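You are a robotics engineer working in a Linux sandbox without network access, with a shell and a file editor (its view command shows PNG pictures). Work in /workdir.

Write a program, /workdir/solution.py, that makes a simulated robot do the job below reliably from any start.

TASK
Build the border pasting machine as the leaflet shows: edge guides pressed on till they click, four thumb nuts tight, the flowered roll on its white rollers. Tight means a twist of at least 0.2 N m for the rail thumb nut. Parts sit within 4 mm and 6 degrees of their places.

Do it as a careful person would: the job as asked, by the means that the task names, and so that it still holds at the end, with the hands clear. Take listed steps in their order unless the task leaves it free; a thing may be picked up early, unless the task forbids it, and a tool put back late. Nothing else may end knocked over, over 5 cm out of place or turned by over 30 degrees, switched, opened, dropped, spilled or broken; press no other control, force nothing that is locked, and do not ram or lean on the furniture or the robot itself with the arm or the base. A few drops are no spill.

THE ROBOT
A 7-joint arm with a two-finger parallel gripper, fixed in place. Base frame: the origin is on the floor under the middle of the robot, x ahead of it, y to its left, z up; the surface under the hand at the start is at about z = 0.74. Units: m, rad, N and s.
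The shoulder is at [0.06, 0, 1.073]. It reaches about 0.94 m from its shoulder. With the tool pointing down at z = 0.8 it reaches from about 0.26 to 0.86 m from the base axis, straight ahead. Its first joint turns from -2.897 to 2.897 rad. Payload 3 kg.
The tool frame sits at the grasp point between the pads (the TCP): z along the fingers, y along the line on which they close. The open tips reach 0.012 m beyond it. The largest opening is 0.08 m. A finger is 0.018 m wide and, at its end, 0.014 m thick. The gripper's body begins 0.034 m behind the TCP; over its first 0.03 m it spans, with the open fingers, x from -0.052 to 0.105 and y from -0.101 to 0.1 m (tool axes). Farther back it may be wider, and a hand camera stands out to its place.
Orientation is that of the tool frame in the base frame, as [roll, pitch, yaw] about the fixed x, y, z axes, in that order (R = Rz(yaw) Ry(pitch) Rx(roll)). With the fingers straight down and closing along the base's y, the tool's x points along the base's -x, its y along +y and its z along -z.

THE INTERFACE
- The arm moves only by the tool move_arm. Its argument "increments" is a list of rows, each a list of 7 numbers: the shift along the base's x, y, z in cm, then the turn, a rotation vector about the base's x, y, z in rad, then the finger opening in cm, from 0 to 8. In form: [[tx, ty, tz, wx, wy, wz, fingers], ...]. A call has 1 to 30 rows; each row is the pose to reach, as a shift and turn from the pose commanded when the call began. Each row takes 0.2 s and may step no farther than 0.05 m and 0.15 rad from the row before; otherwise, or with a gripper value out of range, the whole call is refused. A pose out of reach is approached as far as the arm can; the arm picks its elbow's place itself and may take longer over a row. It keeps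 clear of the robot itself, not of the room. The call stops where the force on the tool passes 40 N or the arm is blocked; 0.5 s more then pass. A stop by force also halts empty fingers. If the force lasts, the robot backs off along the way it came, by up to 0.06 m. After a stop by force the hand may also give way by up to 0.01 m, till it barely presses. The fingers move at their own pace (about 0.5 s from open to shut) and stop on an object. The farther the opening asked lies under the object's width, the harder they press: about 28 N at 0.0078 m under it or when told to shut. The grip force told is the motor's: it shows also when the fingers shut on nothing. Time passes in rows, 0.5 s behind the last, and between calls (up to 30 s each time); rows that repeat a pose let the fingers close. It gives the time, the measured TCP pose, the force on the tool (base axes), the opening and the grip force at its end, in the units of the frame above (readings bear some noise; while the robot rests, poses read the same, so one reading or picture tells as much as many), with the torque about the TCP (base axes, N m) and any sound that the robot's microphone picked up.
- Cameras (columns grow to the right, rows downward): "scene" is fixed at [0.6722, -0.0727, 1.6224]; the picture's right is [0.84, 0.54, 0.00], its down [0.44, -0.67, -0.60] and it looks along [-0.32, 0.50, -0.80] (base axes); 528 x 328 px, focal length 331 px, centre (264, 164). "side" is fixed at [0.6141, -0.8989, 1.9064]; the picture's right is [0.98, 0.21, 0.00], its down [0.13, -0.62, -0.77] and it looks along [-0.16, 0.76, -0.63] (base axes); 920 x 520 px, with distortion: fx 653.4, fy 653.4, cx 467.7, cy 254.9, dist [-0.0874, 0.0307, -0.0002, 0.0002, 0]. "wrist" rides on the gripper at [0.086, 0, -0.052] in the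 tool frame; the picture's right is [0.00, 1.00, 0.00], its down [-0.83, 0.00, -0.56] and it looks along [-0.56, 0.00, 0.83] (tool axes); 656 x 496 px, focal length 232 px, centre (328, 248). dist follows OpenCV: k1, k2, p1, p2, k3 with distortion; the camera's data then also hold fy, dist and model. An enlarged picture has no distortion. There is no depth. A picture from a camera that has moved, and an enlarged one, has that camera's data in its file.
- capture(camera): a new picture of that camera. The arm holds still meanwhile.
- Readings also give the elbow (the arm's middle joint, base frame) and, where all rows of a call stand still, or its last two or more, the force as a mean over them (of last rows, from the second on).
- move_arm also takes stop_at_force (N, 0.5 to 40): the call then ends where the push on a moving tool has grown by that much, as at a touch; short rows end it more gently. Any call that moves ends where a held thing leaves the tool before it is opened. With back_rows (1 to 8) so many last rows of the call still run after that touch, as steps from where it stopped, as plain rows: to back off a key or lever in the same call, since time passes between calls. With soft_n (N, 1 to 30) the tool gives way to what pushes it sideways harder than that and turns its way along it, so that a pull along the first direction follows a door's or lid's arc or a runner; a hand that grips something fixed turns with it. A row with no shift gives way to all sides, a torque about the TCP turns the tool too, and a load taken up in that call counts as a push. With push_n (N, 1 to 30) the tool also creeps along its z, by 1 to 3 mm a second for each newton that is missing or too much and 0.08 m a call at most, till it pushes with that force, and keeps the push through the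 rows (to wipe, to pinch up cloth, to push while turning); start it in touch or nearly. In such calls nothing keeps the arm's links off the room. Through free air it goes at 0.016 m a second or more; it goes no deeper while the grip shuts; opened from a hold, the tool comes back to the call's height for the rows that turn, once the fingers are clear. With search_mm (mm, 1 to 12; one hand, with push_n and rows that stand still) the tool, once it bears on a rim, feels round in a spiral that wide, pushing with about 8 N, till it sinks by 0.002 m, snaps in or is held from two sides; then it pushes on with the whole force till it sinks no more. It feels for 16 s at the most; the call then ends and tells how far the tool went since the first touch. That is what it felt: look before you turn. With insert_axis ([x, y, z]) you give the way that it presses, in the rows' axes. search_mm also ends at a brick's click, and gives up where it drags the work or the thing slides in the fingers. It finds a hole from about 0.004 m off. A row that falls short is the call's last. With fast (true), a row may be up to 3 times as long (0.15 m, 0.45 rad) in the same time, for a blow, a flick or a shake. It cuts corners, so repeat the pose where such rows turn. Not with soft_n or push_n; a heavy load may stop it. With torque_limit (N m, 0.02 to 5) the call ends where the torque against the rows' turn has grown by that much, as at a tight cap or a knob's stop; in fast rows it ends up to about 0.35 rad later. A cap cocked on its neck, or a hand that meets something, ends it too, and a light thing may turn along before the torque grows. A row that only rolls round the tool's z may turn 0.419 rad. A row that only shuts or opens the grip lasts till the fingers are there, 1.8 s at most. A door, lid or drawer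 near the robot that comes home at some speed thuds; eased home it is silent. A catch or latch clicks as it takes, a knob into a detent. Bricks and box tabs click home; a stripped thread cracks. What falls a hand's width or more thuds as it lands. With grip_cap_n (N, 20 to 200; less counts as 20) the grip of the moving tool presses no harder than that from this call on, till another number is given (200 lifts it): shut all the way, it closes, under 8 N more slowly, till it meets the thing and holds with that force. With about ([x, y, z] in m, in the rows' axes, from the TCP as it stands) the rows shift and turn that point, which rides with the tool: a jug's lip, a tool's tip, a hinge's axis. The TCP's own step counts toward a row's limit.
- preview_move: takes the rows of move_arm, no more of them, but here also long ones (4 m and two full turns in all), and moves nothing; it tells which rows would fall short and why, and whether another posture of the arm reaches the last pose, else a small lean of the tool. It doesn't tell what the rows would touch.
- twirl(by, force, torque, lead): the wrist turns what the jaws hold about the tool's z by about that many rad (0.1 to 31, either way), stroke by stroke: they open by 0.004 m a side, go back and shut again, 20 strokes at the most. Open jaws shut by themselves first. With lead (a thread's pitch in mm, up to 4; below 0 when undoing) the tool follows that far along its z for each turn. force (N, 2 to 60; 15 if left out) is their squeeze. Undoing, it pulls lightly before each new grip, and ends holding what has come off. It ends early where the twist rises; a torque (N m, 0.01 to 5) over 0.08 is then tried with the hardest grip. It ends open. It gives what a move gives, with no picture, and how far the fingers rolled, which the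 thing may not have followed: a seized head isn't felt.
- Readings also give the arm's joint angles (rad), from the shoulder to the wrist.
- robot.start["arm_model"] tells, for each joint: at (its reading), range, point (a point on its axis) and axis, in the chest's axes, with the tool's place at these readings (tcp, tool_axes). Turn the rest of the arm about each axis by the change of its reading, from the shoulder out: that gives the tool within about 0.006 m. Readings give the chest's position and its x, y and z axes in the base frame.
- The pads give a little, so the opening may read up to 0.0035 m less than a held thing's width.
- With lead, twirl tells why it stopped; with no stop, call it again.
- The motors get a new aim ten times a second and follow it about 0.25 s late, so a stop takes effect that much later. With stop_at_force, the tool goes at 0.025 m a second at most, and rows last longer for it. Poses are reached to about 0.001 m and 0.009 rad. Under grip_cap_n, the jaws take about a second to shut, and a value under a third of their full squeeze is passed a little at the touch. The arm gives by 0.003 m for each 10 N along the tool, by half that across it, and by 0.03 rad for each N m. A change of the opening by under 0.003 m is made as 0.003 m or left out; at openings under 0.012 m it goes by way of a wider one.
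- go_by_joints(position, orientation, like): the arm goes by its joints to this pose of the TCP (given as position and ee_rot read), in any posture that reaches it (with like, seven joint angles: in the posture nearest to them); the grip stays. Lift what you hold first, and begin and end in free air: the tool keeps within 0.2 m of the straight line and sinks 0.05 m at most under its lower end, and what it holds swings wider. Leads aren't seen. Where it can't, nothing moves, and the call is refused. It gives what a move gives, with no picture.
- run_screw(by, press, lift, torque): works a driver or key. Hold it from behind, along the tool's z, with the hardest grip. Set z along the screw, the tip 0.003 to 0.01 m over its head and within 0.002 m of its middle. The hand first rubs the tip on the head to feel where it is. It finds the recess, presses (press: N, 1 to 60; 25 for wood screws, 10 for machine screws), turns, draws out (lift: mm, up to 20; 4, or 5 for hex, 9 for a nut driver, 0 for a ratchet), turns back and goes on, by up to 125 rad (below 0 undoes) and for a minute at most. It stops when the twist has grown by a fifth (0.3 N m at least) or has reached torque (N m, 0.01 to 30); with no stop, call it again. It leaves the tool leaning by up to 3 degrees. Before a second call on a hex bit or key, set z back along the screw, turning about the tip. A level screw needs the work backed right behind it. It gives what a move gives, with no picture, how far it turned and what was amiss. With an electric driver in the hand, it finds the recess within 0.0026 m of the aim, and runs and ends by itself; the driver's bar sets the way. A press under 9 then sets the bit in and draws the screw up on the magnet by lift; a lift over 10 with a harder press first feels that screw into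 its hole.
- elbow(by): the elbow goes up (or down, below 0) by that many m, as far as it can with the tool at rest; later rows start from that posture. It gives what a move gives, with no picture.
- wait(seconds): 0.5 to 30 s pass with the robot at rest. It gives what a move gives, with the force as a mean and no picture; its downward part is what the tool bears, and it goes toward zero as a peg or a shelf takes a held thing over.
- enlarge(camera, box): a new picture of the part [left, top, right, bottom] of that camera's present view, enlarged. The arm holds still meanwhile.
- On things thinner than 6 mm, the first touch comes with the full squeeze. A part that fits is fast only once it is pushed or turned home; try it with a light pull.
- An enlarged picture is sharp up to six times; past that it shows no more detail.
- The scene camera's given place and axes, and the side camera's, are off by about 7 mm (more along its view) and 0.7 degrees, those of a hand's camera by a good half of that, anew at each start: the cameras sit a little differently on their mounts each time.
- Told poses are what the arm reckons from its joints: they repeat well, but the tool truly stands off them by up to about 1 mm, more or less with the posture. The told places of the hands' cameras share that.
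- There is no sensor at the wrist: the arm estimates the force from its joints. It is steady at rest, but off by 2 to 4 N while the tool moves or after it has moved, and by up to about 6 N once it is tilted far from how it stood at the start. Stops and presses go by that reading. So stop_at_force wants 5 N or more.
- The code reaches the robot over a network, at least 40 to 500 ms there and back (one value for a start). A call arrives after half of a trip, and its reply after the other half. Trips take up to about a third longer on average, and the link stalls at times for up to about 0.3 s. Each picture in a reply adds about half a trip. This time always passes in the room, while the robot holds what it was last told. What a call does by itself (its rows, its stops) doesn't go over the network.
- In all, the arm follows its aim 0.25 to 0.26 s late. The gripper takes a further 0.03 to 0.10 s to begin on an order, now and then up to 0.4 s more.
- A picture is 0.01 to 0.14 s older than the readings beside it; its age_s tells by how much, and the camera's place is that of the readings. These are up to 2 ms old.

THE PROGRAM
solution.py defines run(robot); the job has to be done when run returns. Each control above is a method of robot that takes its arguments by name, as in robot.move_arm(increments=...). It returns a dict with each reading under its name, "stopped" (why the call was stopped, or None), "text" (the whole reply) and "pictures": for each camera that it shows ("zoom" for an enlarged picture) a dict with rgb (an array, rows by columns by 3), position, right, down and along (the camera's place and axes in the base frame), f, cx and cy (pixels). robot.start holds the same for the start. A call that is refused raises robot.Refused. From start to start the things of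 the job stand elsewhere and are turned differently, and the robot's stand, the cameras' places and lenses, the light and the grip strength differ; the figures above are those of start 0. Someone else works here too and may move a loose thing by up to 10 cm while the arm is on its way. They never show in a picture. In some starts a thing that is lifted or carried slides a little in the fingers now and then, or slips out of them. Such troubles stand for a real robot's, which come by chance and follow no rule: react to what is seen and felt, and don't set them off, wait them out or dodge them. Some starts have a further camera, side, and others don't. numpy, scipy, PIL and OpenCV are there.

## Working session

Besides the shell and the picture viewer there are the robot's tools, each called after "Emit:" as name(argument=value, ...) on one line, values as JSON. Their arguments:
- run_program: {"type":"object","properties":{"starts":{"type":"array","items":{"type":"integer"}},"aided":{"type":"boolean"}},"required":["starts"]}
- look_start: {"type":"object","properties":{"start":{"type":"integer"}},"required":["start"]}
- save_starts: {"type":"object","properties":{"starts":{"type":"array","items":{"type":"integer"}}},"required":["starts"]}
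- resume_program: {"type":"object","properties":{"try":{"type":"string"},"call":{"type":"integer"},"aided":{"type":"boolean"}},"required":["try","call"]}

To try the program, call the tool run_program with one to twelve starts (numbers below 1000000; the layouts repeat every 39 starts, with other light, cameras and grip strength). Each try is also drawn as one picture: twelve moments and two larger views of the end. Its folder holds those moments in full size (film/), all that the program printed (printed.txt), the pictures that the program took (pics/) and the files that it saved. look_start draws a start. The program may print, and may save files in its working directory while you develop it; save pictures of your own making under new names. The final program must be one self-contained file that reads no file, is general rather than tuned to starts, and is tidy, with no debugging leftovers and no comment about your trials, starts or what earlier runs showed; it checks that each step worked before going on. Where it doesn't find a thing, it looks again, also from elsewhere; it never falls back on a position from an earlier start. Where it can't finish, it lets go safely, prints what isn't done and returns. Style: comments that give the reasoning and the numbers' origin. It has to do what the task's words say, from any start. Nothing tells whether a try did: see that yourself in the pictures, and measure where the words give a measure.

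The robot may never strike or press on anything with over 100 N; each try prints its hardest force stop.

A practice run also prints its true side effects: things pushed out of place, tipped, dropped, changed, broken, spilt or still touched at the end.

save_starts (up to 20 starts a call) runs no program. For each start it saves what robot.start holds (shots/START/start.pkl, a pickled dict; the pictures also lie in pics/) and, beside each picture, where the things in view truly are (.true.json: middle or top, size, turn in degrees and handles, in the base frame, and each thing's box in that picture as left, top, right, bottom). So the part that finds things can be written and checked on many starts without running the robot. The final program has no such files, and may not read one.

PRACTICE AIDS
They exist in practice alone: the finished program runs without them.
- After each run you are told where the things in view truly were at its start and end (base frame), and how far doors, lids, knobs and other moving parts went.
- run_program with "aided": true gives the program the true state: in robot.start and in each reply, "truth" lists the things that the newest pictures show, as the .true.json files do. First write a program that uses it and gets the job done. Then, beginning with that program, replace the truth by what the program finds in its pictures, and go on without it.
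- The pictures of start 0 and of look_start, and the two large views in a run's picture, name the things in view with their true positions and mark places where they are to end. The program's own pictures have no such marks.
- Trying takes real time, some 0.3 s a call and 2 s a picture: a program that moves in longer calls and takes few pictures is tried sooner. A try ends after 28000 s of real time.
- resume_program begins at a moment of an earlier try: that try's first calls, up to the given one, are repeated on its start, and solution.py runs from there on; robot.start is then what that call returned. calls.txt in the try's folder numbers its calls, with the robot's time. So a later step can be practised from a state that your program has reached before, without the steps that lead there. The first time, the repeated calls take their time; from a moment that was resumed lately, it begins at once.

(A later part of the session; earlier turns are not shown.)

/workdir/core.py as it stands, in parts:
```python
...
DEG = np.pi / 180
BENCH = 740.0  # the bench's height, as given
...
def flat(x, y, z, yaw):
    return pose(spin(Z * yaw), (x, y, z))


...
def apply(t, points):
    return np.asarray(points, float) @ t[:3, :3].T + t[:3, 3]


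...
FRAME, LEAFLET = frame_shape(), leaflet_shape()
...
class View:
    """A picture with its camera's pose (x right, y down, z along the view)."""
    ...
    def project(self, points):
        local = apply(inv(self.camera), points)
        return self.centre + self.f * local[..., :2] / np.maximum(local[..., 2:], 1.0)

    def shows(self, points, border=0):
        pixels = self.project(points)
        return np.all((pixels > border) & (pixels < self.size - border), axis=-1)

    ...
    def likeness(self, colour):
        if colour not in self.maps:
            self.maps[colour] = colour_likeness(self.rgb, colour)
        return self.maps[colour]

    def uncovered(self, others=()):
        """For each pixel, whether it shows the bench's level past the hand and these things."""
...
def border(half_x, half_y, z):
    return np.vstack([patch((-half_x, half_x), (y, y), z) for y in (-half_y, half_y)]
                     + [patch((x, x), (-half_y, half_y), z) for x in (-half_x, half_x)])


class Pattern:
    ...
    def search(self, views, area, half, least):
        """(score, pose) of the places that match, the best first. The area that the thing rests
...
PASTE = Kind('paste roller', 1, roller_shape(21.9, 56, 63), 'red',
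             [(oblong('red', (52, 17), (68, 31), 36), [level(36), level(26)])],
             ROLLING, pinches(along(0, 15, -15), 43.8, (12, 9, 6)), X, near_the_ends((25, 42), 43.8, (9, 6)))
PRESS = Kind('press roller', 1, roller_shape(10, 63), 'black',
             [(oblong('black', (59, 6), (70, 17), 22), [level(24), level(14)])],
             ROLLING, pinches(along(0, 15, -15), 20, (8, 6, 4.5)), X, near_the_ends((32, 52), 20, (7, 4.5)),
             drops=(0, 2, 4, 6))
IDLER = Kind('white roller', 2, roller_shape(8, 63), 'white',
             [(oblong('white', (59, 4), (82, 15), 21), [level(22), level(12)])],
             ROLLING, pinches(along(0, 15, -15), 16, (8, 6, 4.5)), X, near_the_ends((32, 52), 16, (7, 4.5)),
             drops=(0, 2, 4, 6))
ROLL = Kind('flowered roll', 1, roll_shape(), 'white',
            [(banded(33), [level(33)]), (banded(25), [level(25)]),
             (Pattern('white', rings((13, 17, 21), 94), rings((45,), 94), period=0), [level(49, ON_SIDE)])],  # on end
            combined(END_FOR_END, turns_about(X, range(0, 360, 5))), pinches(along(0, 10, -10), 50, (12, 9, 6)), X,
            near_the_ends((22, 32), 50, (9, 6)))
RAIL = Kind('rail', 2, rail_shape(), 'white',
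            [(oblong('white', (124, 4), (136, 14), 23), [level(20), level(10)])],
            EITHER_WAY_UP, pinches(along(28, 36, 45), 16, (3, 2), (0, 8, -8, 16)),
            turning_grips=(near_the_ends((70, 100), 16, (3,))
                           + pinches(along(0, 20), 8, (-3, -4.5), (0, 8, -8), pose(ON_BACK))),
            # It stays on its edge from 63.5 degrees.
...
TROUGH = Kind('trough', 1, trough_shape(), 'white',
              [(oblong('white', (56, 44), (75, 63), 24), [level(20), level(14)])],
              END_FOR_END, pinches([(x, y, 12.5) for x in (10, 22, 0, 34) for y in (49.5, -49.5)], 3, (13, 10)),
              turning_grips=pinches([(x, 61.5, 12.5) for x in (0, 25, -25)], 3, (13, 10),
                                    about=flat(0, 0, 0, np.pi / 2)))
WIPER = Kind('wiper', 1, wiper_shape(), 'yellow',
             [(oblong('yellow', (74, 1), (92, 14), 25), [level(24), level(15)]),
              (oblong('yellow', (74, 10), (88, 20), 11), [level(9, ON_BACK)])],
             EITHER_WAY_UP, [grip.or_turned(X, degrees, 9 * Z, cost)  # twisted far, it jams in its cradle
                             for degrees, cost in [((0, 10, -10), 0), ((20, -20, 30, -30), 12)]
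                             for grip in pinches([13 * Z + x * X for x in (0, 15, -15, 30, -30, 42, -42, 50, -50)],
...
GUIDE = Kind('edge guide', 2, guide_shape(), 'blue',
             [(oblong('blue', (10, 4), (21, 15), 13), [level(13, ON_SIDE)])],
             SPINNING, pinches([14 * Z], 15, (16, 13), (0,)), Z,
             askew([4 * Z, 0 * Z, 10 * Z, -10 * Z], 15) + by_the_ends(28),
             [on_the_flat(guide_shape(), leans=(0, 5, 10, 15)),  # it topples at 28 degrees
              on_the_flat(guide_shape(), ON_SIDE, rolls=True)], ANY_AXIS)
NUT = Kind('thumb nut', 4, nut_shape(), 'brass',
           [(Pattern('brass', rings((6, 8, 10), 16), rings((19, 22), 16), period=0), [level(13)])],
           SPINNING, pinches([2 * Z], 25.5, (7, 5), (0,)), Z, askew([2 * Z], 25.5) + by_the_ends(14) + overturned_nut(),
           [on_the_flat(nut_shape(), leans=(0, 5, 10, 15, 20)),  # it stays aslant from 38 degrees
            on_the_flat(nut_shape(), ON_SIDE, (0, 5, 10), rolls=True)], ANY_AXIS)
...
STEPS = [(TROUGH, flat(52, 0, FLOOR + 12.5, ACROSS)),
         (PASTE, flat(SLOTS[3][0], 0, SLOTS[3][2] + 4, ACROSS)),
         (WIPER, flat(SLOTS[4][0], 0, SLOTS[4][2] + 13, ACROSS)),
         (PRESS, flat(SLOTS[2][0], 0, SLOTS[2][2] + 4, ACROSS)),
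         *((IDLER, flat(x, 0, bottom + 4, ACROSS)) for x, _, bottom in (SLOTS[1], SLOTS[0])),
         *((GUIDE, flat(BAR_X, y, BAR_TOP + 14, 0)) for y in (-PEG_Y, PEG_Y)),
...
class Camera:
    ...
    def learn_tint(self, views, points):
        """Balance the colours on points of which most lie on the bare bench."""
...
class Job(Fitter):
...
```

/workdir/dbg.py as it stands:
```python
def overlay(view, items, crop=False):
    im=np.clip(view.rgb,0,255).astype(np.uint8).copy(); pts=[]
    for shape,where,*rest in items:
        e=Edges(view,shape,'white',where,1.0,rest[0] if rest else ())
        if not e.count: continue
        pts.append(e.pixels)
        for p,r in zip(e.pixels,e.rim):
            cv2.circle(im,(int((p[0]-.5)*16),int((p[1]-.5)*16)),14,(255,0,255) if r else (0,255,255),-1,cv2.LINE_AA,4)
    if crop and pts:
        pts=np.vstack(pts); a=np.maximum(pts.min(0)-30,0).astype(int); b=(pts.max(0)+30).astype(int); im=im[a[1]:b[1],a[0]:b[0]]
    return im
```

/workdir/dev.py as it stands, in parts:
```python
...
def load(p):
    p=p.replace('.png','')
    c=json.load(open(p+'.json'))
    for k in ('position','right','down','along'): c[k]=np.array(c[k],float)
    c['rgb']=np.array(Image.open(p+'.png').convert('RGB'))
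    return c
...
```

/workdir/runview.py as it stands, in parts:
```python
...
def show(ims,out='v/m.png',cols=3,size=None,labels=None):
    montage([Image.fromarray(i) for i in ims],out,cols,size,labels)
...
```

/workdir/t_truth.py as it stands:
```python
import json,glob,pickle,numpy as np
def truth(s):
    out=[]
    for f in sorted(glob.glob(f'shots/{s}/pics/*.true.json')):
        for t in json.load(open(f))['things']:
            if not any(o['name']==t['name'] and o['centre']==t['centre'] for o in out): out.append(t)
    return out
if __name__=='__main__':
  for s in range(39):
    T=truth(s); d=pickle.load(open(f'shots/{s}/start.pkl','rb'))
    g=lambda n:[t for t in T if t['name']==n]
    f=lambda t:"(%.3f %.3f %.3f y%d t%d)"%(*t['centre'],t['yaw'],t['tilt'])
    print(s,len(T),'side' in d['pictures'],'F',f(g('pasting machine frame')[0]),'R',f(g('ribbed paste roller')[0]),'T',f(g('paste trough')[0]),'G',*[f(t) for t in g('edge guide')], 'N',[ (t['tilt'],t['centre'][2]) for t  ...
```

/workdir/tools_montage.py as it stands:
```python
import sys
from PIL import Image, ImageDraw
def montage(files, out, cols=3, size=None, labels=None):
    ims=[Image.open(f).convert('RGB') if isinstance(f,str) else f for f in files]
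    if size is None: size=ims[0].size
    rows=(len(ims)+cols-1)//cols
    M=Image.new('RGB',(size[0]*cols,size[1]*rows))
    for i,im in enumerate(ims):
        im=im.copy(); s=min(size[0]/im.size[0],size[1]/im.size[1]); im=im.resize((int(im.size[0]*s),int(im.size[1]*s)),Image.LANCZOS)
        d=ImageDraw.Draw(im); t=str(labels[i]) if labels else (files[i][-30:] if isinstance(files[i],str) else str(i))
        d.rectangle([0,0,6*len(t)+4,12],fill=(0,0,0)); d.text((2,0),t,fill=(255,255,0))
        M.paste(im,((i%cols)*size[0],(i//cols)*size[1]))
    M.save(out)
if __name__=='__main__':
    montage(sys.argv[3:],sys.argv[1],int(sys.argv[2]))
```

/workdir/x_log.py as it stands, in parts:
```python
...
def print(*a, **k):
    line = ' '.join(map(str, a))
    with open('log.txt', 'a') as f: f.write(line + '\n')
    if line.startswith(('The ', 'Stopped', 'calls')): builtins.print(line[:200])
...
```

View /workdir/runs/043_start86/film.png

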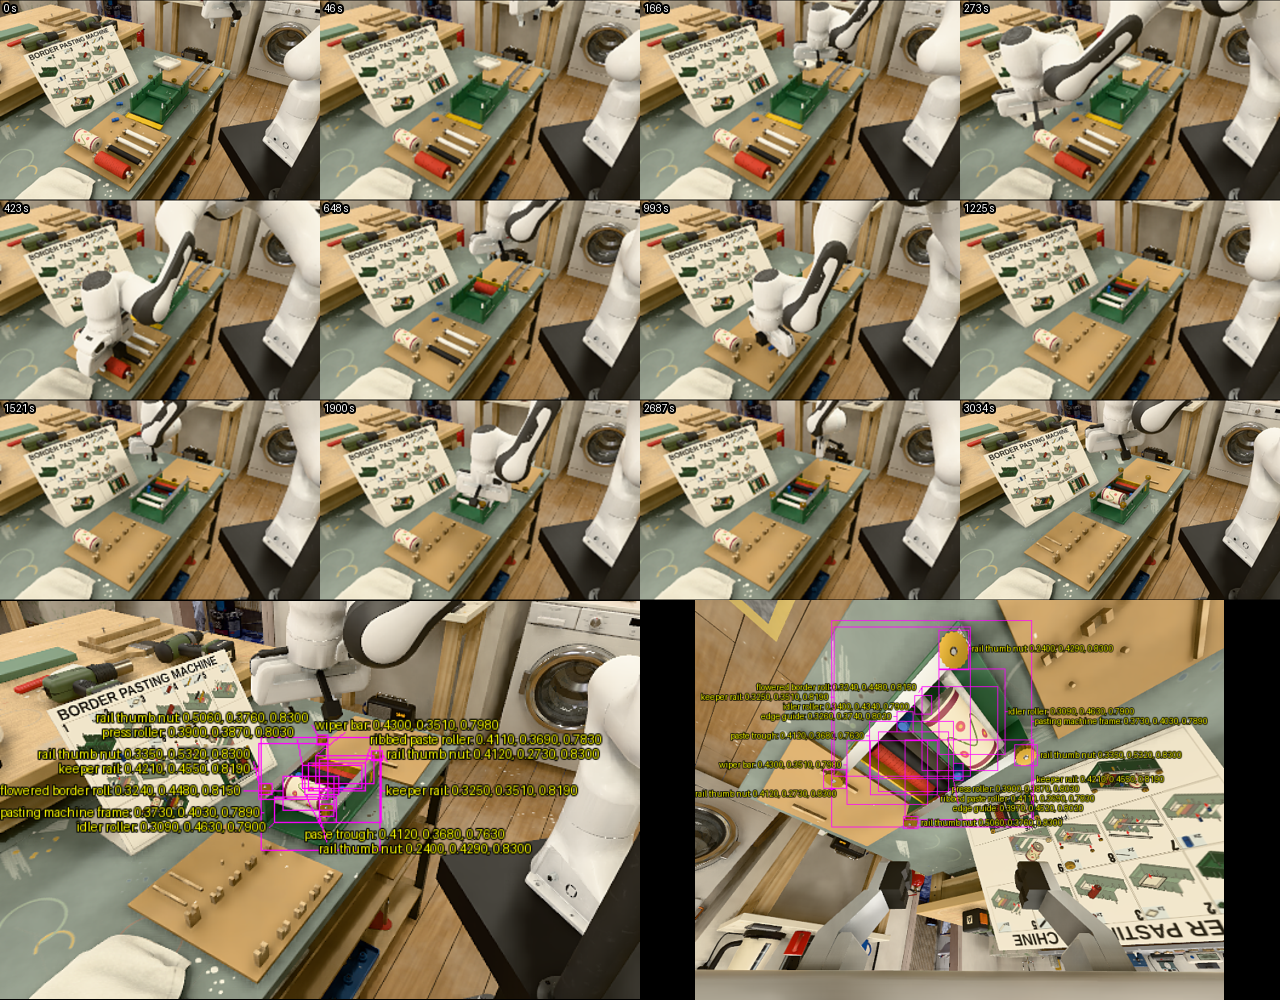

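```bash
cd /workdir; ls runs/043_start86/film | head -40; ls runs/043_start86/pics | tail -4; awk '{t=$2; if (NR>1 && t-p>14) print NR, p, t, $4; p=t}' runs/043_start86/calls.txt | tail -50; cat runview.py; cat offline.py
```

```text
00_0s.png
01_46s.png
02_166s.png
03_273s.png
04_423s.png
05_648s.png
06_993s.png
07_1225s.png
08_1521s.png
09_1900s.png
10_2687s.png
11_3034s.png
973_zoom.json
973_zoom.png
975_zoom.json
975_zoom.png
47 87.0 115.4 move_arm
706 1328.2 1363.3 move_arm
916 1838.2 1900.1 twirl
917 1900.1 1959.9 twirl
918 1959.9 2004.5 twirl
989 2089.2 2151.8 twirl
990 2151.8 2212.4 twirl
991 2212.4 2283.6 twirl
1090 2424.9 2489.9 twirl
1091 2489.9 2550.7 twirl
1092 2550.7 2574.3 twirl
1195 2719.3 2780.3 twirl
1196 2780.3 2860.3 twirl
1197 2860.3 2932.2 twirl
from core import *
import core,dev,time,glob,pickle
from PIL import Image
from tools_montage import montage
from t_truth import truth
exec(open('dbg.py').read())
class Run:
    """Pictures of a run by the number in its printed log."""
    def __init__(s,d,state='w_stock.pkl'):
        d=d if '/' in d else 'runs/'+d
        s.d=d; s.st=pickle.load(open(state if '/' in state else d+'/'+state,'rb')); s.tools=pickle.load(open(d+'/tools.pkl','rb'))
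        files=sorted(glob.glob(d+'/pics/*_zoom.png'),key=lambda f:int(f.split('/')[-1].split('_')[0]))
        s.files=dict(zip(s.tools,files[len(files)-len(s.tools):]))
    def __call__(s,n):
        st=s.st; v=View(dev.load(s.files[n]),st['balance']); p,r,w=s.tools[n]
        v.tool=pose(Rotation.from_euler('xyz',r).as_matrix(),np.array(p)*1000); v.told=v.tool@st['seat']; v.camera=v.told@st['mount']
        v.screens=[(fingers_shape(w*1000),v.tool),(PALM,v.tool)]; return v
    def raw(s,n): return np.array(Image.open(s.files[n]).convert('RGB'))
    def parts(s,kind): return [w for k,w,_ in s.st['parts'] if KINDS[k] is kind]
def show(ims,out='v/m.png',cols=3,size=None,labels=None):
    montage([Image.fromarray(i) for i in ims],out,cols,size,labels)
if __name__=='__main__':
    import sys
    R=Run(sys.argv[1]); ns=[int(a) for a in sys.argv[2:]]; show([R.raw(n) for n in ns],cols=min(4,len(ns)),size=(492,372),labels=ns)
from runview import *
exec(open('x_log.py').read().split('_fit = fit')[0]); del print; exec('def desc'+open('x_log.py').read().split('def desc')[1].split('_check_grip =')[0])
def world(d,w='w_stock.pkl',cls=None):
    s=int(d.split('start')[1])%39
    class F: start=pickle.load(open(f'/workdir/shots/{s}/start.pkl','rb'))
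    b=(cls or Planner)(F); restore(b,pickle.load(open(f'runs/{d}/{w}','rb'))); return b
def plot(b,out=None,scale=1.0,centre=None,size=(900,700),extra=()):
    im=np.full((size[1],size[0],3),255,np.uint8); c=b.frame[:2,3] if centre is None else np.array(centre[:2])
    P=lambda p:np.int32((np.asarray(p)[...,:2]-c)*[scale,-scale]+np.array(size)/2)
    for sh,w in b.things()[1:]+list(extra):
        for cs,_ in sh.solids: cv2.polylines(im,[cv2.convexHull(P(apply(w,cs)))],True,(0,0,0) if sh is not FRAME else (0,128,0),1)
    for p in b.parts:
        if p.kind.axis is Z: cv2.line(im,P(p.pose[:3,3]),P(apply(p.pose,25*Z)),(255,0,0),1)
    cv2.circle(im,P([60,0]),6,(0,0,255),-1)
    if out: Image.fromarray(im).save(out)
    return im
def boards_over(R,b,n):
    if n not in R.files: n=min(R.files,key=lambda k:abs(k-n))
    v=R(n); im=R.raw(n).copy()
    for sh,w in b.boards.items():
        for cs,_ in sh.solids:
            top=apply(w,cs[cs[:,2]>1][[0,1,3,2]])
            seg=np.vstack([np.linspace(top[i],top[(i+1)%4],60) for i in range(4)]); seg=seg[v.depth(seg)>20]
            for p in v.project(seg):
                if abs(p).max()<3000: cv2.circle(im,(int(p[0]),int(p[1])),1,(255,0,255),-1)
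    return im
```

```bash
cd /workdir; cat > t_end.py <<'E'
"""python t_end.py file : end poses pasted from run_program against the seats"""
import re,sys
from core import *
N={'ribbed paste roller':PASTE,'press roller':PRESS,'idler roller':IDLER,'wiper bar':WIPER,'flowered border roll':ROLL,'paste trough':TROUGH,'keeper rail':RAIL,'edge guide':GUIDE,'rail thumb nut':NUT}
for line in open(sys.argv[1]):
    if not line.strip(): continue
    name,rest=line.split(':',1)
    it=[(n.strip(),np.array([float(x),float(y),float(z)])*1000,float(a)) for n,x,y,z,a in re.findall(r'([a-z ]+) middle \[([-\d.]+), ([-\d.]+), ([-\d.]+)\], turned ([-\d.]+)',rest)]
    fr=flat(*it[0][1][:2],BENCH,it[0][2]*DEG); worst=(0,''); wa=(0,'')
    best=None
    for turn in (0,np.pi):
        f=fr@flat(0,0,0,turn); ds=[]; used=set()
        for n,p,a in it[1:]:
            d,i=min((np.linalg.norm(apply(f@s,0*Z)-p),i) for i,(k,s) in enumerate(STEPS) if k is N[n]); used.add(i)
            ang=0 if N[n] in (NUT,GUIDE) else abs((a-it[0][2]+90)%180-90)
            ds.append((d,ang,n))
        if best is None or max(ds)<max(best[0]): best=(ds,used)
    ds,used=best; print(name,'parts',len(ds),'seats',len(used),'worst %.1f mm'%max(ds)[0],max(ds)[2],'worst angle %.0f'%max(d[1] for d in ds))
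E
cat > ends043.txt <<'E'
156: pasting machine frame middle [0.292, 0.469, 0.789], turned -155.0 degrees; ribbed paste roller middle [0.247, 0.449, 0.783], turned -155.0 degrees; press roller middle [0.271, 0.46, 0.803], turned -155.0 degrees; idler roller middle [0.333, 0.489, 0.79], turned -155.0 degrees; idler roller middle [0.372, 0.507, 0.79], turned 25.0 degrees; wiper bar middle [0.223, 0.438, 0.798], turned 25.0 degrees; flowered border roll middle [0.353, 0.499, 0.815], turned 25.0 degrees; paste trough middle [0.244, 0.449, 0.763], turned -155.0 degrees; keeper rail middle [0.262, 0.533, 0.819], turned 25.0 degrees; keeper rail middle [0.322, 0.406, 0.819], turned -155.0 degrees; edge guide middle [0.284, 0.524, 0.802], turned 22.0 degrees; edge guide middle [0.329, 0.428, 0.802], turned 149.0 degrees; rail thumb nut middle [0.368, 0.582, 0.83], turned 28.0 degrees; rail thumb nut middle [0.157, 0.484, 0.83], turned 56.0 degrees; rail thumb nut middle [0.216, 0.357, 0.83], turned 111.0 degrees; rail thumb nut middle [0.427, 0.454, 0.83], turned 134.0 degrees
82: pasting machine frame middle [0.392, 0.425, 0.789], turned 45.0 degrees; ribbed paste roller middle [0.426, 0.461, 0.783], turned 46.0 degrees; press roller middle [0.409, 0.442, 0.803], turned 45.0 degrees; idler roller middle [0.33, 0.363, 0.79], turned 46.0 degrees; idler roller middle [0.36, 0.393, 0.79], turned 45.0 degrees; wiper bar middle [0.445, 0.479, 0.798], turned 45.0 degrees; flowered border roll middle [0.344, 0.378, 0.815], turned 46.0 degrees; paste trough middle [0.428, 0.463, 0.763], turned 45.0 degrees; keeper rail middle [0.442, 0.376, 0.819], turned -134.0 degrees; keeper rail middle [0.342, 0.474, 0.819], turned -135.0 degrees; edge guide middle [0.343, 0.451, 0.802], turned -166.0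 degrees; edge guide middle [0.418, 0.377, 0.802], turned -23.0 degrees; rail thumb nut middle [0.523, 0.459, 0.83], turned 170.0 degrees; rail thumb nut middle [0.26, 0.392, 0.83], turned -161.0 degrees; rail thumb nut middle [0.423, 0.557, 0.83], turned 147.0 degrees; rail thumb nut middle [0.36, 0.293, 0.83], turned -21.0 degrees
83: pasting machine frame middle [0.398, 0.504, 0.789], turned -54.0 degrees; ribbed paste roller middle [0.428, 0.464, 0.783], turned 126.0 degrees; press roller middle [0.412, 0.486, 0.803], turned 126.0 degrees; idler roller middle [0.347, 0.576, 0.79], turned -54.0 degrees; idler roller middle [0.371, 0.541, 0.79], turned -53.0 degrees; wiper bar middle [0.444, 0.443, 0.798], turned -54.0 degrees; flowered border roll middle [0.359, 0.558, 0.815], turned -54.0 degrees; paste trough middle [0.43, 0.463, 0.763], turned 126.0 degrees; keeper rail middle [0.342, 0.462, 0.819], turned -54.0 degrees; keeper rail middle [0.455, 0.546, 0.819], turned -54.0 degrees; edge guide middle [0.346, 0.485, 0.802], turned 33.0 degrees; edge guide middle [0.431, 0.548, 0.802], turned 39.0 degrees; rail thumb nut middle [0.523, 0.452, 0.83], turned 151.0 degrees; rail thumb nut middle [0.273, 0.556, 0.83], turned 128.0 degrees; rail thumb nut middle [0.411, 0.369, 0.83], turned -150.0 degrees; rail thumb nut middle [0.386, 0.639, 0.83], turned 123.0 degrees
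84: pasting machine frame middle [0.384, 0.432, 0.789], turned 141.0 degrees; ribbed paste roller middle [0.345, 0.463, 0.783], turned -39.0 degrees; press roller middle [0.366, 0.447, 0.803], turned -39.0 degrees; idler roller middle [0.453, 0.377, 0.79], turned -39.0 degrees; idler roller middle [0.42, 0.404, 0.79], turned -39.0 degrees; wiper bar middle [0.325, 0.48, 0.798], turned -39.0 degrees; flowered border roll middle [0.437, 0.391, 0.815], turned -39.0 degrees; paste trough middle [0.344, 0.465, 0.763], turned 141.0 degrees; keeper rail middle [0.341, 0.377, 0.819], turned -39.0 degrees; keeper rail middle [0.429, 0.486, 0.819], turned -39.0 degrees; edge guide middle [0.363, 0.381, 0.802], turned -73.0 degrees; edge guide middle [0.43, 0.463, 0.802], turned -35.0 degrees; rail thumb nut middle [0.518, 0.413, 0.83], turned 0.0 degrees; rail thumb nut middle [0.338, 0.559, 0.83], turned -143.0 degrees; rail thumb nut middle [0.25, 0.45, 0.83], turned -23.0 degrees; rail thumb nut middle [0.431, 0.304, 0.83], turned 115.0 degrees
85: pasting machine frame middle [0.474, 0.474, 0.789], turned -153.0 degrees; ribbed paste roller middle [0.43, 0.451, 0.783], turned -153.0 degrees; press roller middle [0.453, 0.463, 0.803], turned 27.0 degrees; idler roller middle [0.552, 0.515, 0.79], turned -153.0 degrees; idler roller middle [0.515, 0.495, 0.79], turned 27.0 degrees; wiper bar middle [0.406, 0.439, 0.798], turned 27.0 degrees; flowered border roll middle [0.533, 0.505, 0.815], turned 27.0 degrees; paste trough middle [0.428, 0.451, 0.763], turned -153.0 degrees; keeper rail middle [0.506, 0.412, 0.819], turned -153.0 degrees; keeper rail middle [0.442, 0.537, 0.819], turned -153.0 degrees; edge guide middle [0.512, 0.434, 0.802], turned 87.0 degrees; edge guide middle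 [0.463, 0.528, 0.802], turned 167.0 degrees; rail thumb nut middle [0.403, 0.358, 0.83], turned -3.0 degrees; rail thumb nut middle [0.338, 0.482, 0.83], turned -102.0 degrees; rail thumb nut middle [0.609, 0.465, 0.83], turned -126.0 degrees; rail thumb nut middle [0.544, 0.589, 0.83], turned 30.0 degrees
86: pasting machine frame middle [0.373, 0.403, 0.789], turned -42.0 degrees; ribbed paste roller middle [0.411, 0.369, 0.783], turned 137.0 degrees; press roller middle [0.39, 0.387, 0.803], turned -42.0 degrees; idler roller middle [0.309, 0.463, 0.79], turned -42.0 degrees; idler roller middle [0.34, 0.434, 0.79], turned -42.0 degrees; wiper bar middle [0.43, 0.351, 0.798], turned -43.0 degrees; flowered border roll middle [0.324, 0.448, 0.815], turned -42.0 degrees; paste trough middle [0.412, 0.368, 0.763], turned -42.0 degrees; keeper rail middle [0.421, 0.455, 0.819], turned -43.0 degrees; keeper rail middle [0.325, 0.351, 0.819], turned -42.0 degrees; edge guide middle [0.397, 0.452, 0.802], turned -174.0 degrees; edge guide middle [0.326, 0.374, 0.802], turned 81.0 degrees; rail thumb nut middle [0.24, 0.429, 0.83], turned 135.0 degrees; rail thumb nut middle [0.412, 0.273, 0.83], turned 94.0 degrees; rail thumb nut middle [0.506, 0.376, 0.83], turned -147.0 degrees; rail thumb nut middle [0.335, 0.532, 0.83], turned -144.0 degrees
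E
python t_end.py ends043.txt; python - <<'E'
import glob
L=[l.split() for l in open('/workdir/runs/043_start86/calls.txt')]
enl=[(int(l[0]),float(l[1])) for l in L if l[3]=='enlarge']
fs=sorted(glob.glob('/workdir/runs/043_start86/pics/*_zoom.png'),key=lambda f:int(f.split('/')[-1].split('_')[0]))
print(len(enl),len(fs))
print([(n,t,f.split('/')[-1].split('_')[0]) for (n,t),f in zip(enl,fs) if t>1150 and t<1850])
E
```

```text
156 parts 15 seats 15 worst 2.2 mm paste trough worst angle 0
82 parts 15 seats 15 worst 1.6 mm rail thumb nut worst angle 1
83 parts 15 seats 15 worst 1.9 mm paste trough worst angle 1
84 parts 15 seats 15 worst 1.6 mm flowered border roll worst angle 0
85 parts 15 seats 15 worst 1.9 mm rail thumb nut worst angle 0
86 parts 15 seats 15 worst 1.8 mm idler roller worst angle 1
319 319
[(619, 1153.4, '673'), (624, 1160.8, '679'), (627, 1163.5, '682'), (630, 1170.9, '685'), (633, 1174.5, '688'), (635, 1176.0, '690'), (642, 1190.1, '697'), (645, 1196.1, '700'), (648, 1201.5, '703'), (651, 1206.5, '706'), (654, 1211.5, '709'), (657, 1216.5, '712'), (660, 1221.5, '715'), (663, 1226.5, '719'), (666, 1231.5, '722'), (669, 1236.6, '725'), (672, 1248.6, '728'), (675, 1254.6, '731'), (678, 1264.2, '734'), (681, 1270.2, '737'), (684, 1279.8, '740'), (687, 1285.8, '743'), (690, 1298.6, '747'), (693, 1304.6, '750'), (696, 1309.2, '753'), (699, 1314.3, '756'), (702, 1323.9, '759'), (705, 1328.2, '762'), (708, 1364.6, '765'), (711, 1369.6, '769'), (714, 1374.3, '772'), (717, 1379.1, '775'), (720, 1384.2, '778'), (723, 1389.0, '781'), (726, 1393.6, '784'), (729, 1398.7, '787'), (732, 1410.3, '790'), (735, 1416.3, '793'), (738, 1425.7, '796'), (741, 1431.7, '799'), (744, 1441.2, '803'), (747, 1447.2, '806'), (750, 1460.2, '809'), (753, 1466.2, '812'), (756, 1472.3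, '815'), (759, 1478.3, '818'), (762, 1484.3, '821'), (765, 1494.9, '824'), (768, 1501.5, '827'), (771, 1516.2, '830'), (774, 1522.2, '834'), (777, 1530.1, '837'), (780, 1536.1, '840'), (783, 1544.6, '843'), (786, 1550.7, '846'), (789, 1559.8, '849'), (792, 1565.8, '852'), (795, 1576.1, '855'), (798, 1582.8, '858'), (801, 1587.9, '861'), (804, 1593.9, '864'), (807, 1603.1, '868'), (810, 1610.3, '871'), (813, 1620.8, '874'), (817, 1633.7, '878'), (820, 1638.2, '881'), (824, 1647.3, '885'), (827, 1654.1, '888'), (830, 1661.4, '891'), (833, 1667.5, '894'), (836, 1675.9, '897'), (839, 1680.9, '900'), (842, 1685.9, '903'), (845, 1690.9, '907'), (848, 1695.9, '910'), (852, 1702.2, '914'), (855, 1707.2, '917'), (859, 1713.3, '921'), (862, 1725.8, '924'), (865, 1731.9, '927'), (868, 1739.4, '930'), (871, 1745.4, '933'), (874, 1754.7, '936'), (877, 1760.7, '939'), (880, 1770.8, '942'), (883, 1776.9, '945'), (886, 1789.8, '949'), (889, 1795.8, '952'), (892, 1804.3, '955'), (895, 1808.2, '958'), (900, 1815.8, '963'), (903, 1818.4, '966'), (906, 1825.7, '969'), (910, 1830.8, '973'), (912, 1832.2, '975')]
```

```bash
cd /workdir; cat > plainview.py <<'E'
"""python plainview.py run_dir first_pic last_pic : montage of a plain run's zoom pictures"""
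import sys,glob
from PIL import Image
from tools_montage import montage
d,a,b=sys.argv[1],int(sys.argv[2]),int(sys.argv[3]); step=int(sys.argv[4]) if len(sys.argv)>4 else 1
num=lambda f:int(f.split('/')[-1].split('_')[0])
fs=[f for f in sorted(glob.glob(f'runs/{d}/pics/*_zoom.png'),key=num) if a<=num(f)<=b][::step]
cols=6 if len(fs)>16 else 4
montage([Image.open(f).convert('RGB') for f in fs],'v/m.png',cols,(1920//cols,1920//cols*496//656),[num(f) for f in fs]); print(len(fs))
E
python plainview.py 043_start86 690 762
```

```text
23
```

View /workdir/v/m.png

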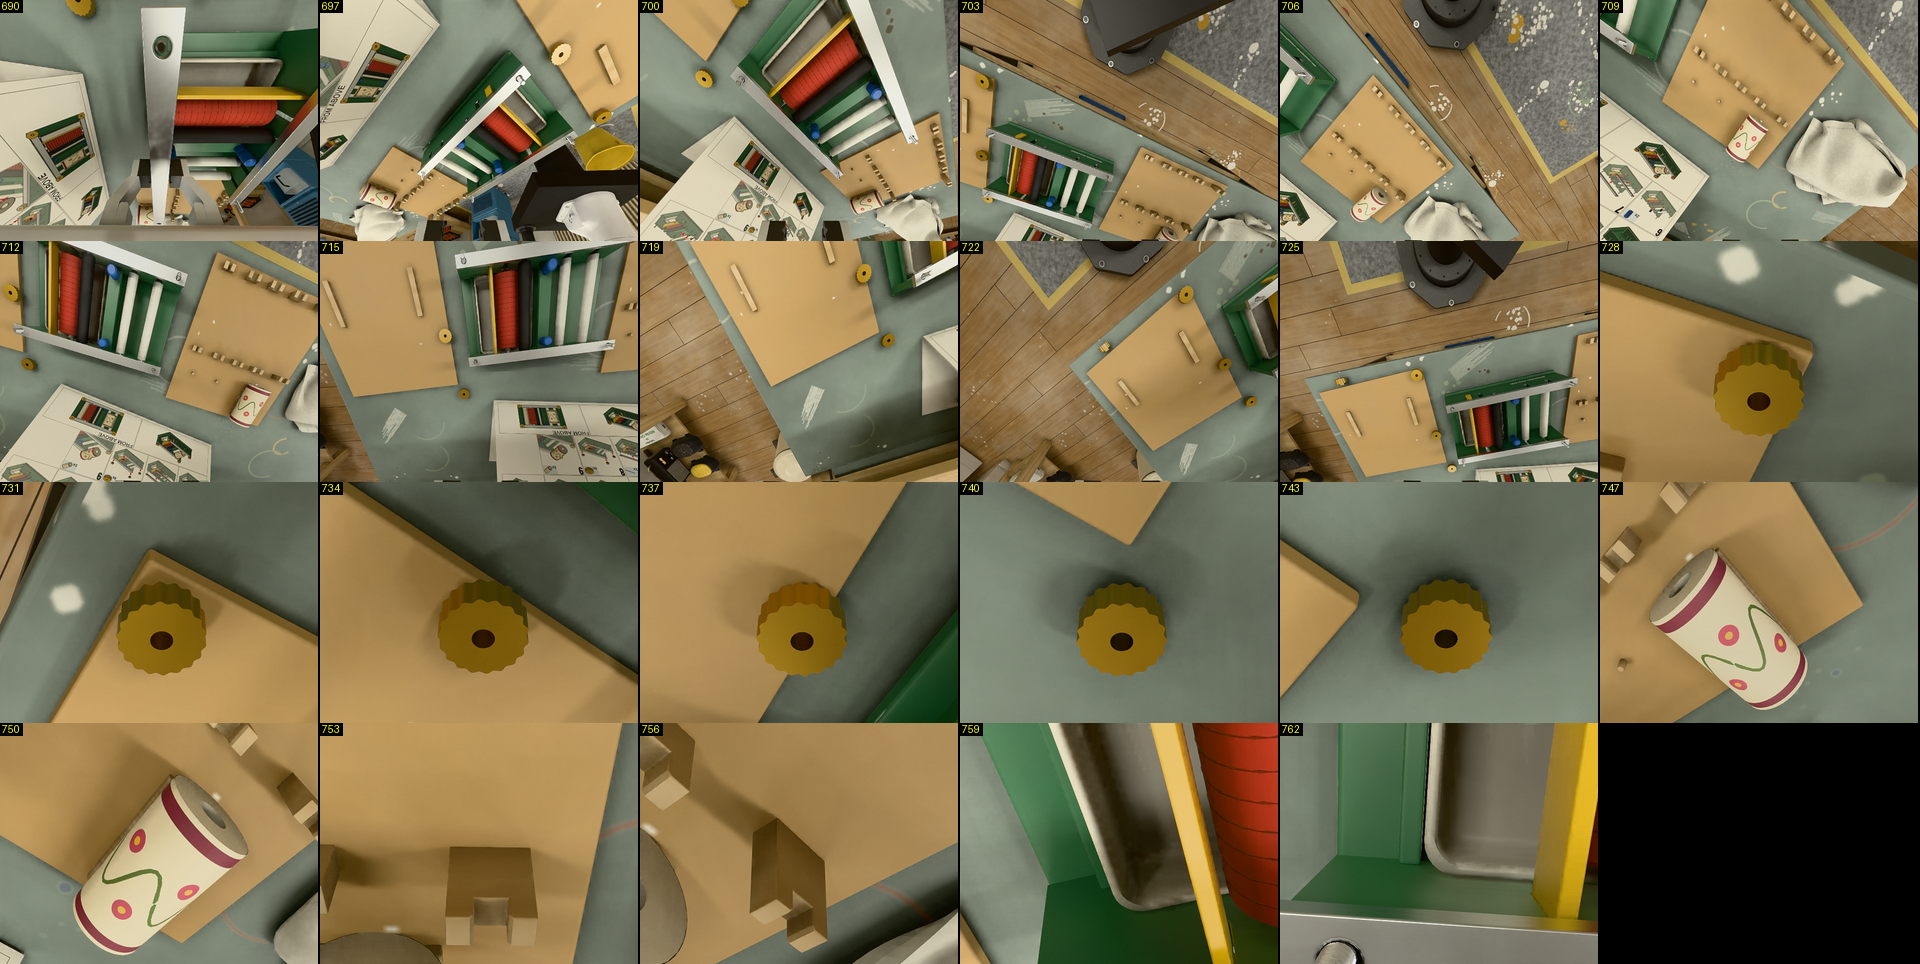

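```bash
cd /workdir; python - <<'E'
import glob
from PIL import Image
from tools_montage import montage
num=lambda f:int(f.split('/')[-1].split('_')[0])
fs=[f for f in sorted(glob.glob('runs/043_start86/pics/*_zoom.png'),key=num) if 762<num(f)<=975]
print(len(fs))
montage([Image.open(f).convert('RGB') for f in fs],'v/m.png',10,(192,145),[num(f) for f in fs])
L=[l.split() for l in open('/workdir/runs/043_start86/calls.txt')]
enl=[(int(l[0]),float(l[1])) for l in L if l[3]=='enlarge']
fs=sorted(glob.glob('/workdir/runs/043_start86/pics/*_zoom.png'),key=num)
print([(n,round(t),num(f)) for (n,t),f in zip(enl,fs) if t>2000])
E
```

```text
67
[(960, 2045, 1025), (963, 2051, 1028), (966, 2057, 1031), (969, 2061, 1034), (974, 2068, 1039), (977, 2071, 1042), (980, 2078, 1045), (983, 2082, 1048), (985, 2083, 1050), (1034, 2330, 1101), (1037, 2336, 1104), (1040, 2346, 1107), (1043, 2350, 1110), (1048, 2357, 1115), (1051, 2360, 1118), (1054, 2366, 1121), (1061, 2376, 1128), (1064, 2382, 1131), (1067, 2394, 1134), (1070, 2398, 1137), (1075, 2405, 1143), (1078, 2408, 1146), (1081, 2413, 1149), (1084, 2417, 1152), (1086, 2418, 1154), (1134, 2616, 1203), (1137, 2622, 1206), (1141, 2630, 1210), (1148, 2645, 1217), (1153, 2652, 1222), (1156, 2655, 1225), (1159, 2661, 1228), (1166, 2672, 1235), (1169, 2678, 1238), (1172, 2688, 1242), (1175, 2692, 1245), (1180, 2700, 1250), (1183, 2702, 1253), (1186, 2708, 1256), (1189, 2712, 1259), (1191, 2713, 1261), (1239, 2976, 1310), (1242, 2982, 1313), (1245, 2990, 1316), (1248, 2993, 1319), (1253, 3001, 1324), (1256, 3004, 1327), (1259, 3010, 1330), (1262, 3014, 1334), (1264, 3015, 1336), (1271, 3026, 1343), (1274, 3032, 1346)]
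```

View /workdir/v/m.png

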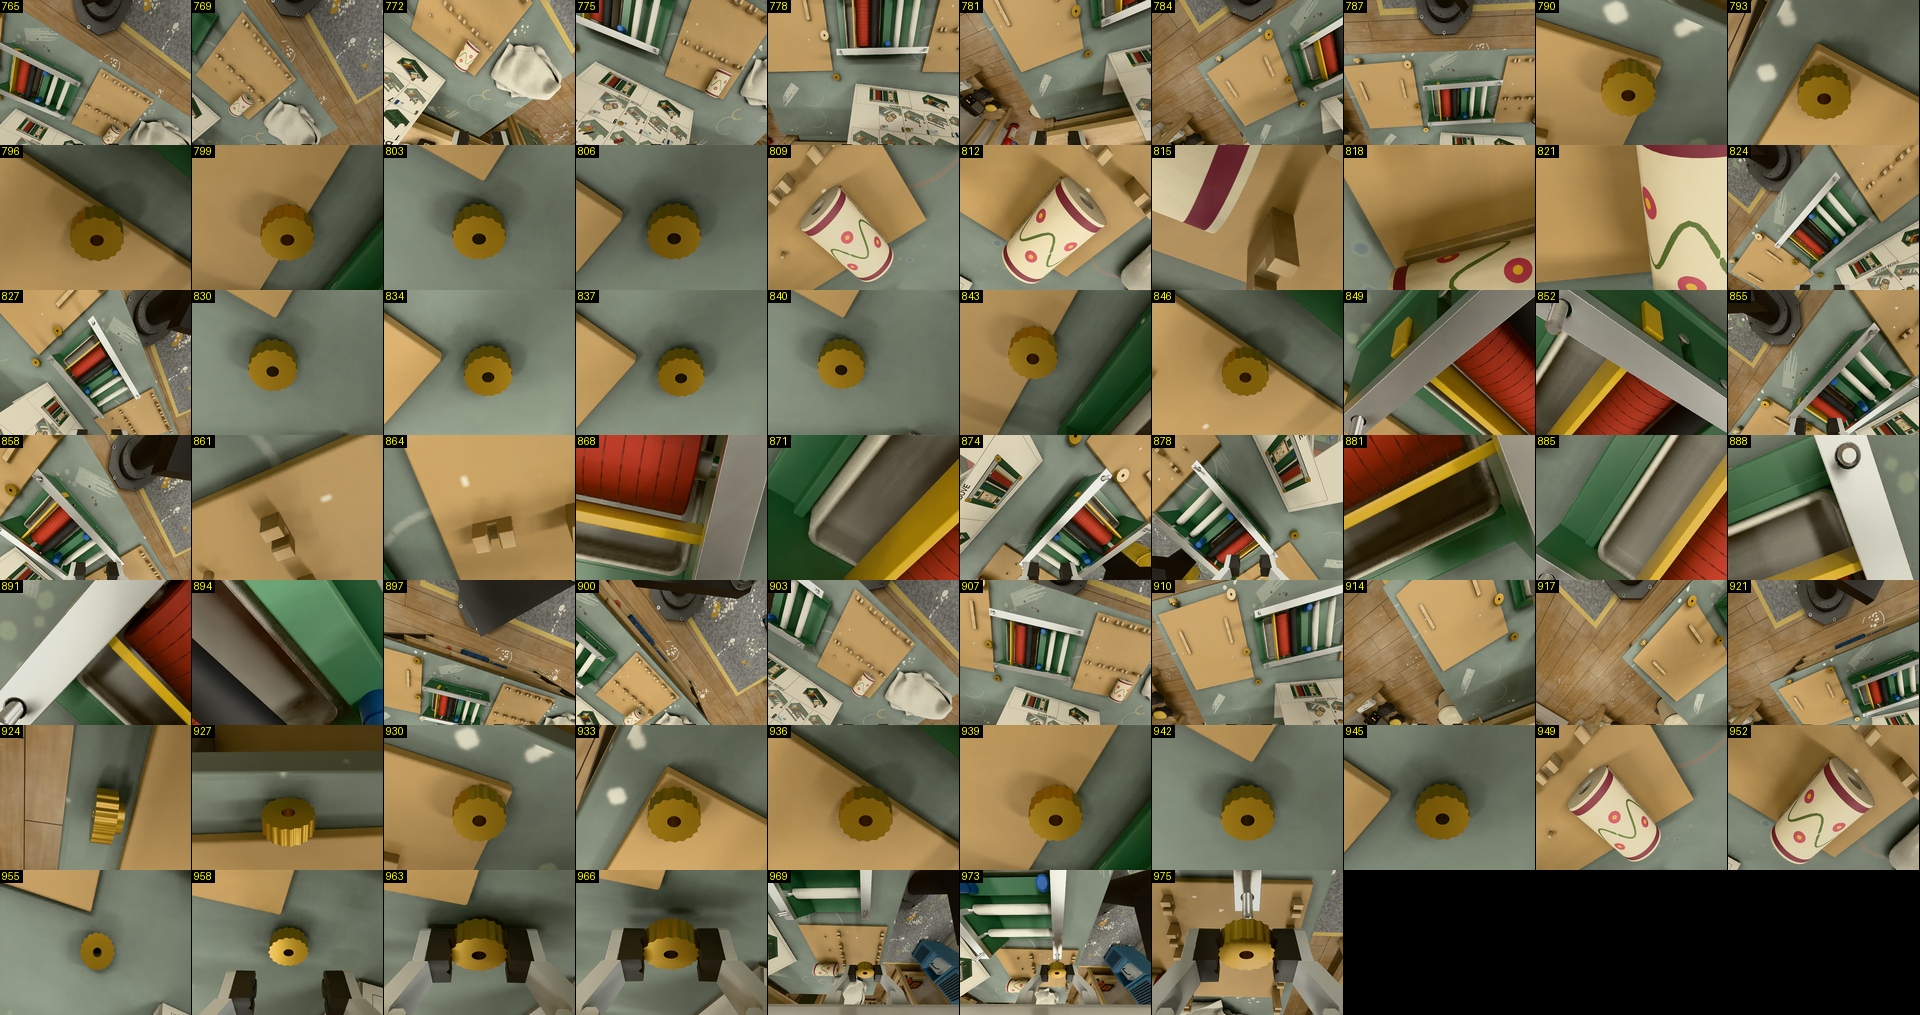

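```bash
cd /workdir; cat dev.py | head -40; cat dbg.py | head -30; cat > t_86.py <<'E'
from runview import *
d='runs/043_start86/pics/'
num=lambda f:int(f.split('/')[-1].split('_')[0])
fs={num(f):f for f in glob.glob(d+'*_zoom.png')}
class F: start=pickle.load(open('shots/8/start.pkl','rb'))
b=Job(F); b.frame=flat(373,403,BENCH,-42.3*DEG)
ns=sorted(fs)
first=[View(dev.load(fs[n])) for n in ns[:9]]
b.camera.learn_tint(first,apply(b.frame,np.vstack([border(150,105,0),border(180,135,0)]))); print(b.camera.balance)
V=lambda n:View(dev.load(fs[n]),b.camera.balance)
nut=np.array([525,42,753.]); ims=[];labs=[]
for name,group in [('stock',ns[:13]),('r1',[n for n in ns if 703<=n<=725]),('r2',[n for n in ns if 765<=n<=787]),('r3',[n for n in ns if 897<=n<=921])]:
    views=[V(n) for n in group]
    for v in views: v.uncovered([(FRAME,b.frame)])
    found=NUT.sights[0][0].search(views,b.frame,(600,400),0.1)
    print(name,[(round(float(s),2),w[:2,3].round().tolist()) for s,w in found[:12]])
    for n,v in zip(group,views):
        if v.shows(nut,10):
            x,y=v.project(nut).astype(int); sl=np.s_[max(0,y-30):y+30,max(0,x-30):x+30]
            ims+=[np.uint8(np.clip(v.rgb[sl],0,255)),np.uint8(np.dstack([v.likeness('brass')[sl]]*3)*255)]; labs+=[f'{name} {n}','']
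show(ims,cols=8,size=(220,220),labels=labs)
E
timeout 300 python -u t_86.py
```

```text
import json, numpy as np, cv2
from PIL import Image
def load(p):
    p=p.replace('.png','')
    c=json.load(open(p+'.json'))
    for k in ('position','right','down','along'): c[k]=np.array(c[k],float)
    c['rgb']=np.array(Image.open(p+'.png').convert('RGB'))
    return c
def ray(c,u,v):
    d=c['along']+c['right']*(u-c['cx'])/c['f']+c['down']*(v-c['cy'])/c.get('fy',c['f'])
    return d/np.linalg.norm(d)
def onz(c,u,v,z):
    d=ray(c,u,v); return c['position']+d*(z-c['position'][2])/d[2]
def tri(obs):
    A=np.zeros((3,3)); b=np.zeros(3)
    for c,u,v in obs:
        d=ray(c,u,v); M=np.eye(3)-np.outer(d,d); A+=M; b+=M@c['position']
    return np.linalg.solve(A,b)
from scipy.spatial.transform import Rotation as Rot
def fix(c,x):
    c=dict(c); R=np.column_stack([c['right'],c['down'],c['along']])
    c['position']=c['position']+R@x[:3]; R=R@Rot.from_rotvec(x[3:6]).as_matrix()
    c['right'],c['down'],c['along']=R.T; return c
def proj(c,P):
    d=np.asarray(P)-c['position']; z=d@c['along']
    return np.stack([c['cx']+c['f']*(d@c['right'])/z,c['cy']+c['f']*(d@c['down'])/z],-1)
def rect(c,O,ex,ey,xr,yr,res,grid=.01):
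    xs=np.arange(xr[0],xr[1],res); ys=np.arange(yr[1],yr[0],-res)
    X,Y=np.meshgrid(xs,ys); P=np.array(O)+X[...,None]*ex+Y[...,None]*ey
    uv=(proj(c,P)-.5).astype(np.float32)
    im=cv2.remap(c['rgb'],uv[...,0],uv[...,1],cv2.INTER_CUBIC)
    im=(255*(im/255.)**.7).astype(np.uint8)
    if grid:
        o=im.copy()
        for x in np.arange(np.ceil(xr[0]/grid)*grid,xr[1],grid):
            u=int(round((x-xr[0])/res)); cv2.line(o,(u,0),(u,im.shape[0]),(255,255,0),1)
        for y in np.arange(np.ceil(yr[0]/grid)*grid,yr[1],grid):
            v=int(round((yr[1]-y)/res)); cv2.line(o,(0,v),(im.shape[1],v),(255,255,0),1)
        im=cv2.addWeighted(im,.75,o,.25,0)
        for x in np.arange(np.ceil(xr[0]/grid)*grid,xr[1],grid):
def overlay(view, items, crop=False):
    im=np.clip(view.rgb,0,255).astype(np.uint8).copy(); pts=[]
    for shape,where,*rest in items:
        e=Edges(view,shape,'white',where,1.0,rest[0] if rest else ())
        if not e.count: continue
        pts.append(e.pixels)
        for p,r in zip(e.pixels,e.rim):
            cv2.circle(im,(int((p[0]-.5)*16),int((p[1]-.5)*16)),14,(255,0,255) if r else (0,255,255),-1,cv2.LINE_AA,4)
    if crop and pts:
        pts=np.vstack(pts); a=np.maximum(pts.min(0)-30,0).astype(int); b=(pts.max(0)+30).astype(int); im=im[a[1]:b[1],a[0]:b[0]]
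    return im
[0.9382533  1.         1.09867365]
stock [(0.84, [589.0, 412.0]), (0.76, [519.0, 308.0]), (0.62, [303.0, 558.0]), (0.61, [185.0, 60.0]), (0.6, [184.0, 80.0]), (0.6, [412.0, 187.0]), (0.54, [185.0, 107.0]), (0.54, [218.0, 449.0]), (0.42, [-11.0, 239.0]), (0.39, [43.0, 590.0]), (0.39, [230.0, 460.0]), (0.37, [101.0, 651.0])]
r1 [(0.95, [413.0, 183.0]), (0.82, [519.0, 308.0]), (0.76, [591.0, 413.0]), (0.74, [214.0, 104.0]), (0.57, [-11.0, 239.0]), (0.38, [180.0, 200.0]), (0.37, [-109.0, 331.0]), (0.34, [99.0, 685.0]), (0.33, [180.0, 152.0]), (0.32, [180.0, 176.0]), (0.32, [201.0, 695.0]), (0.27, [118.0, 232.0])]
r2 [(0.88, [180.0, 208.0]), (0.86, [591.0, 413.0]), (0.76, [519.0, 311.0]), (0.68, [211.0, 169.0]), (0.66, [-12.0, 291.0]), (0.5, [414.0, 187.0]), (0.47, [989.0, 210.0]), (0.43, [786.0, -35.0]), (0.41, [110.0, 250.0]), (0.39, [970.0, 173.0]), (0.38, [-116.0, 386.0]), (0.37, [210.0, 708.0])]
r3 [(0.96, [519.0, 308.0]), (0.74, [589.0, 412.0]), (0.61, [413.0, 185.0]), (0.52, [526.0, 48.0]), (0.42, [98.0, 686.0]), (0.35, [180.0, 194.0]), (0.33, [30.0, 234.0]), (0.33, [206.0, 704.0]), (0.33, [207.0, 54.0]), (0.32, [180.0, 135.0]), (0.32, [181.0, 162.0]), (0.32, [410.0, 737.0])]
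```

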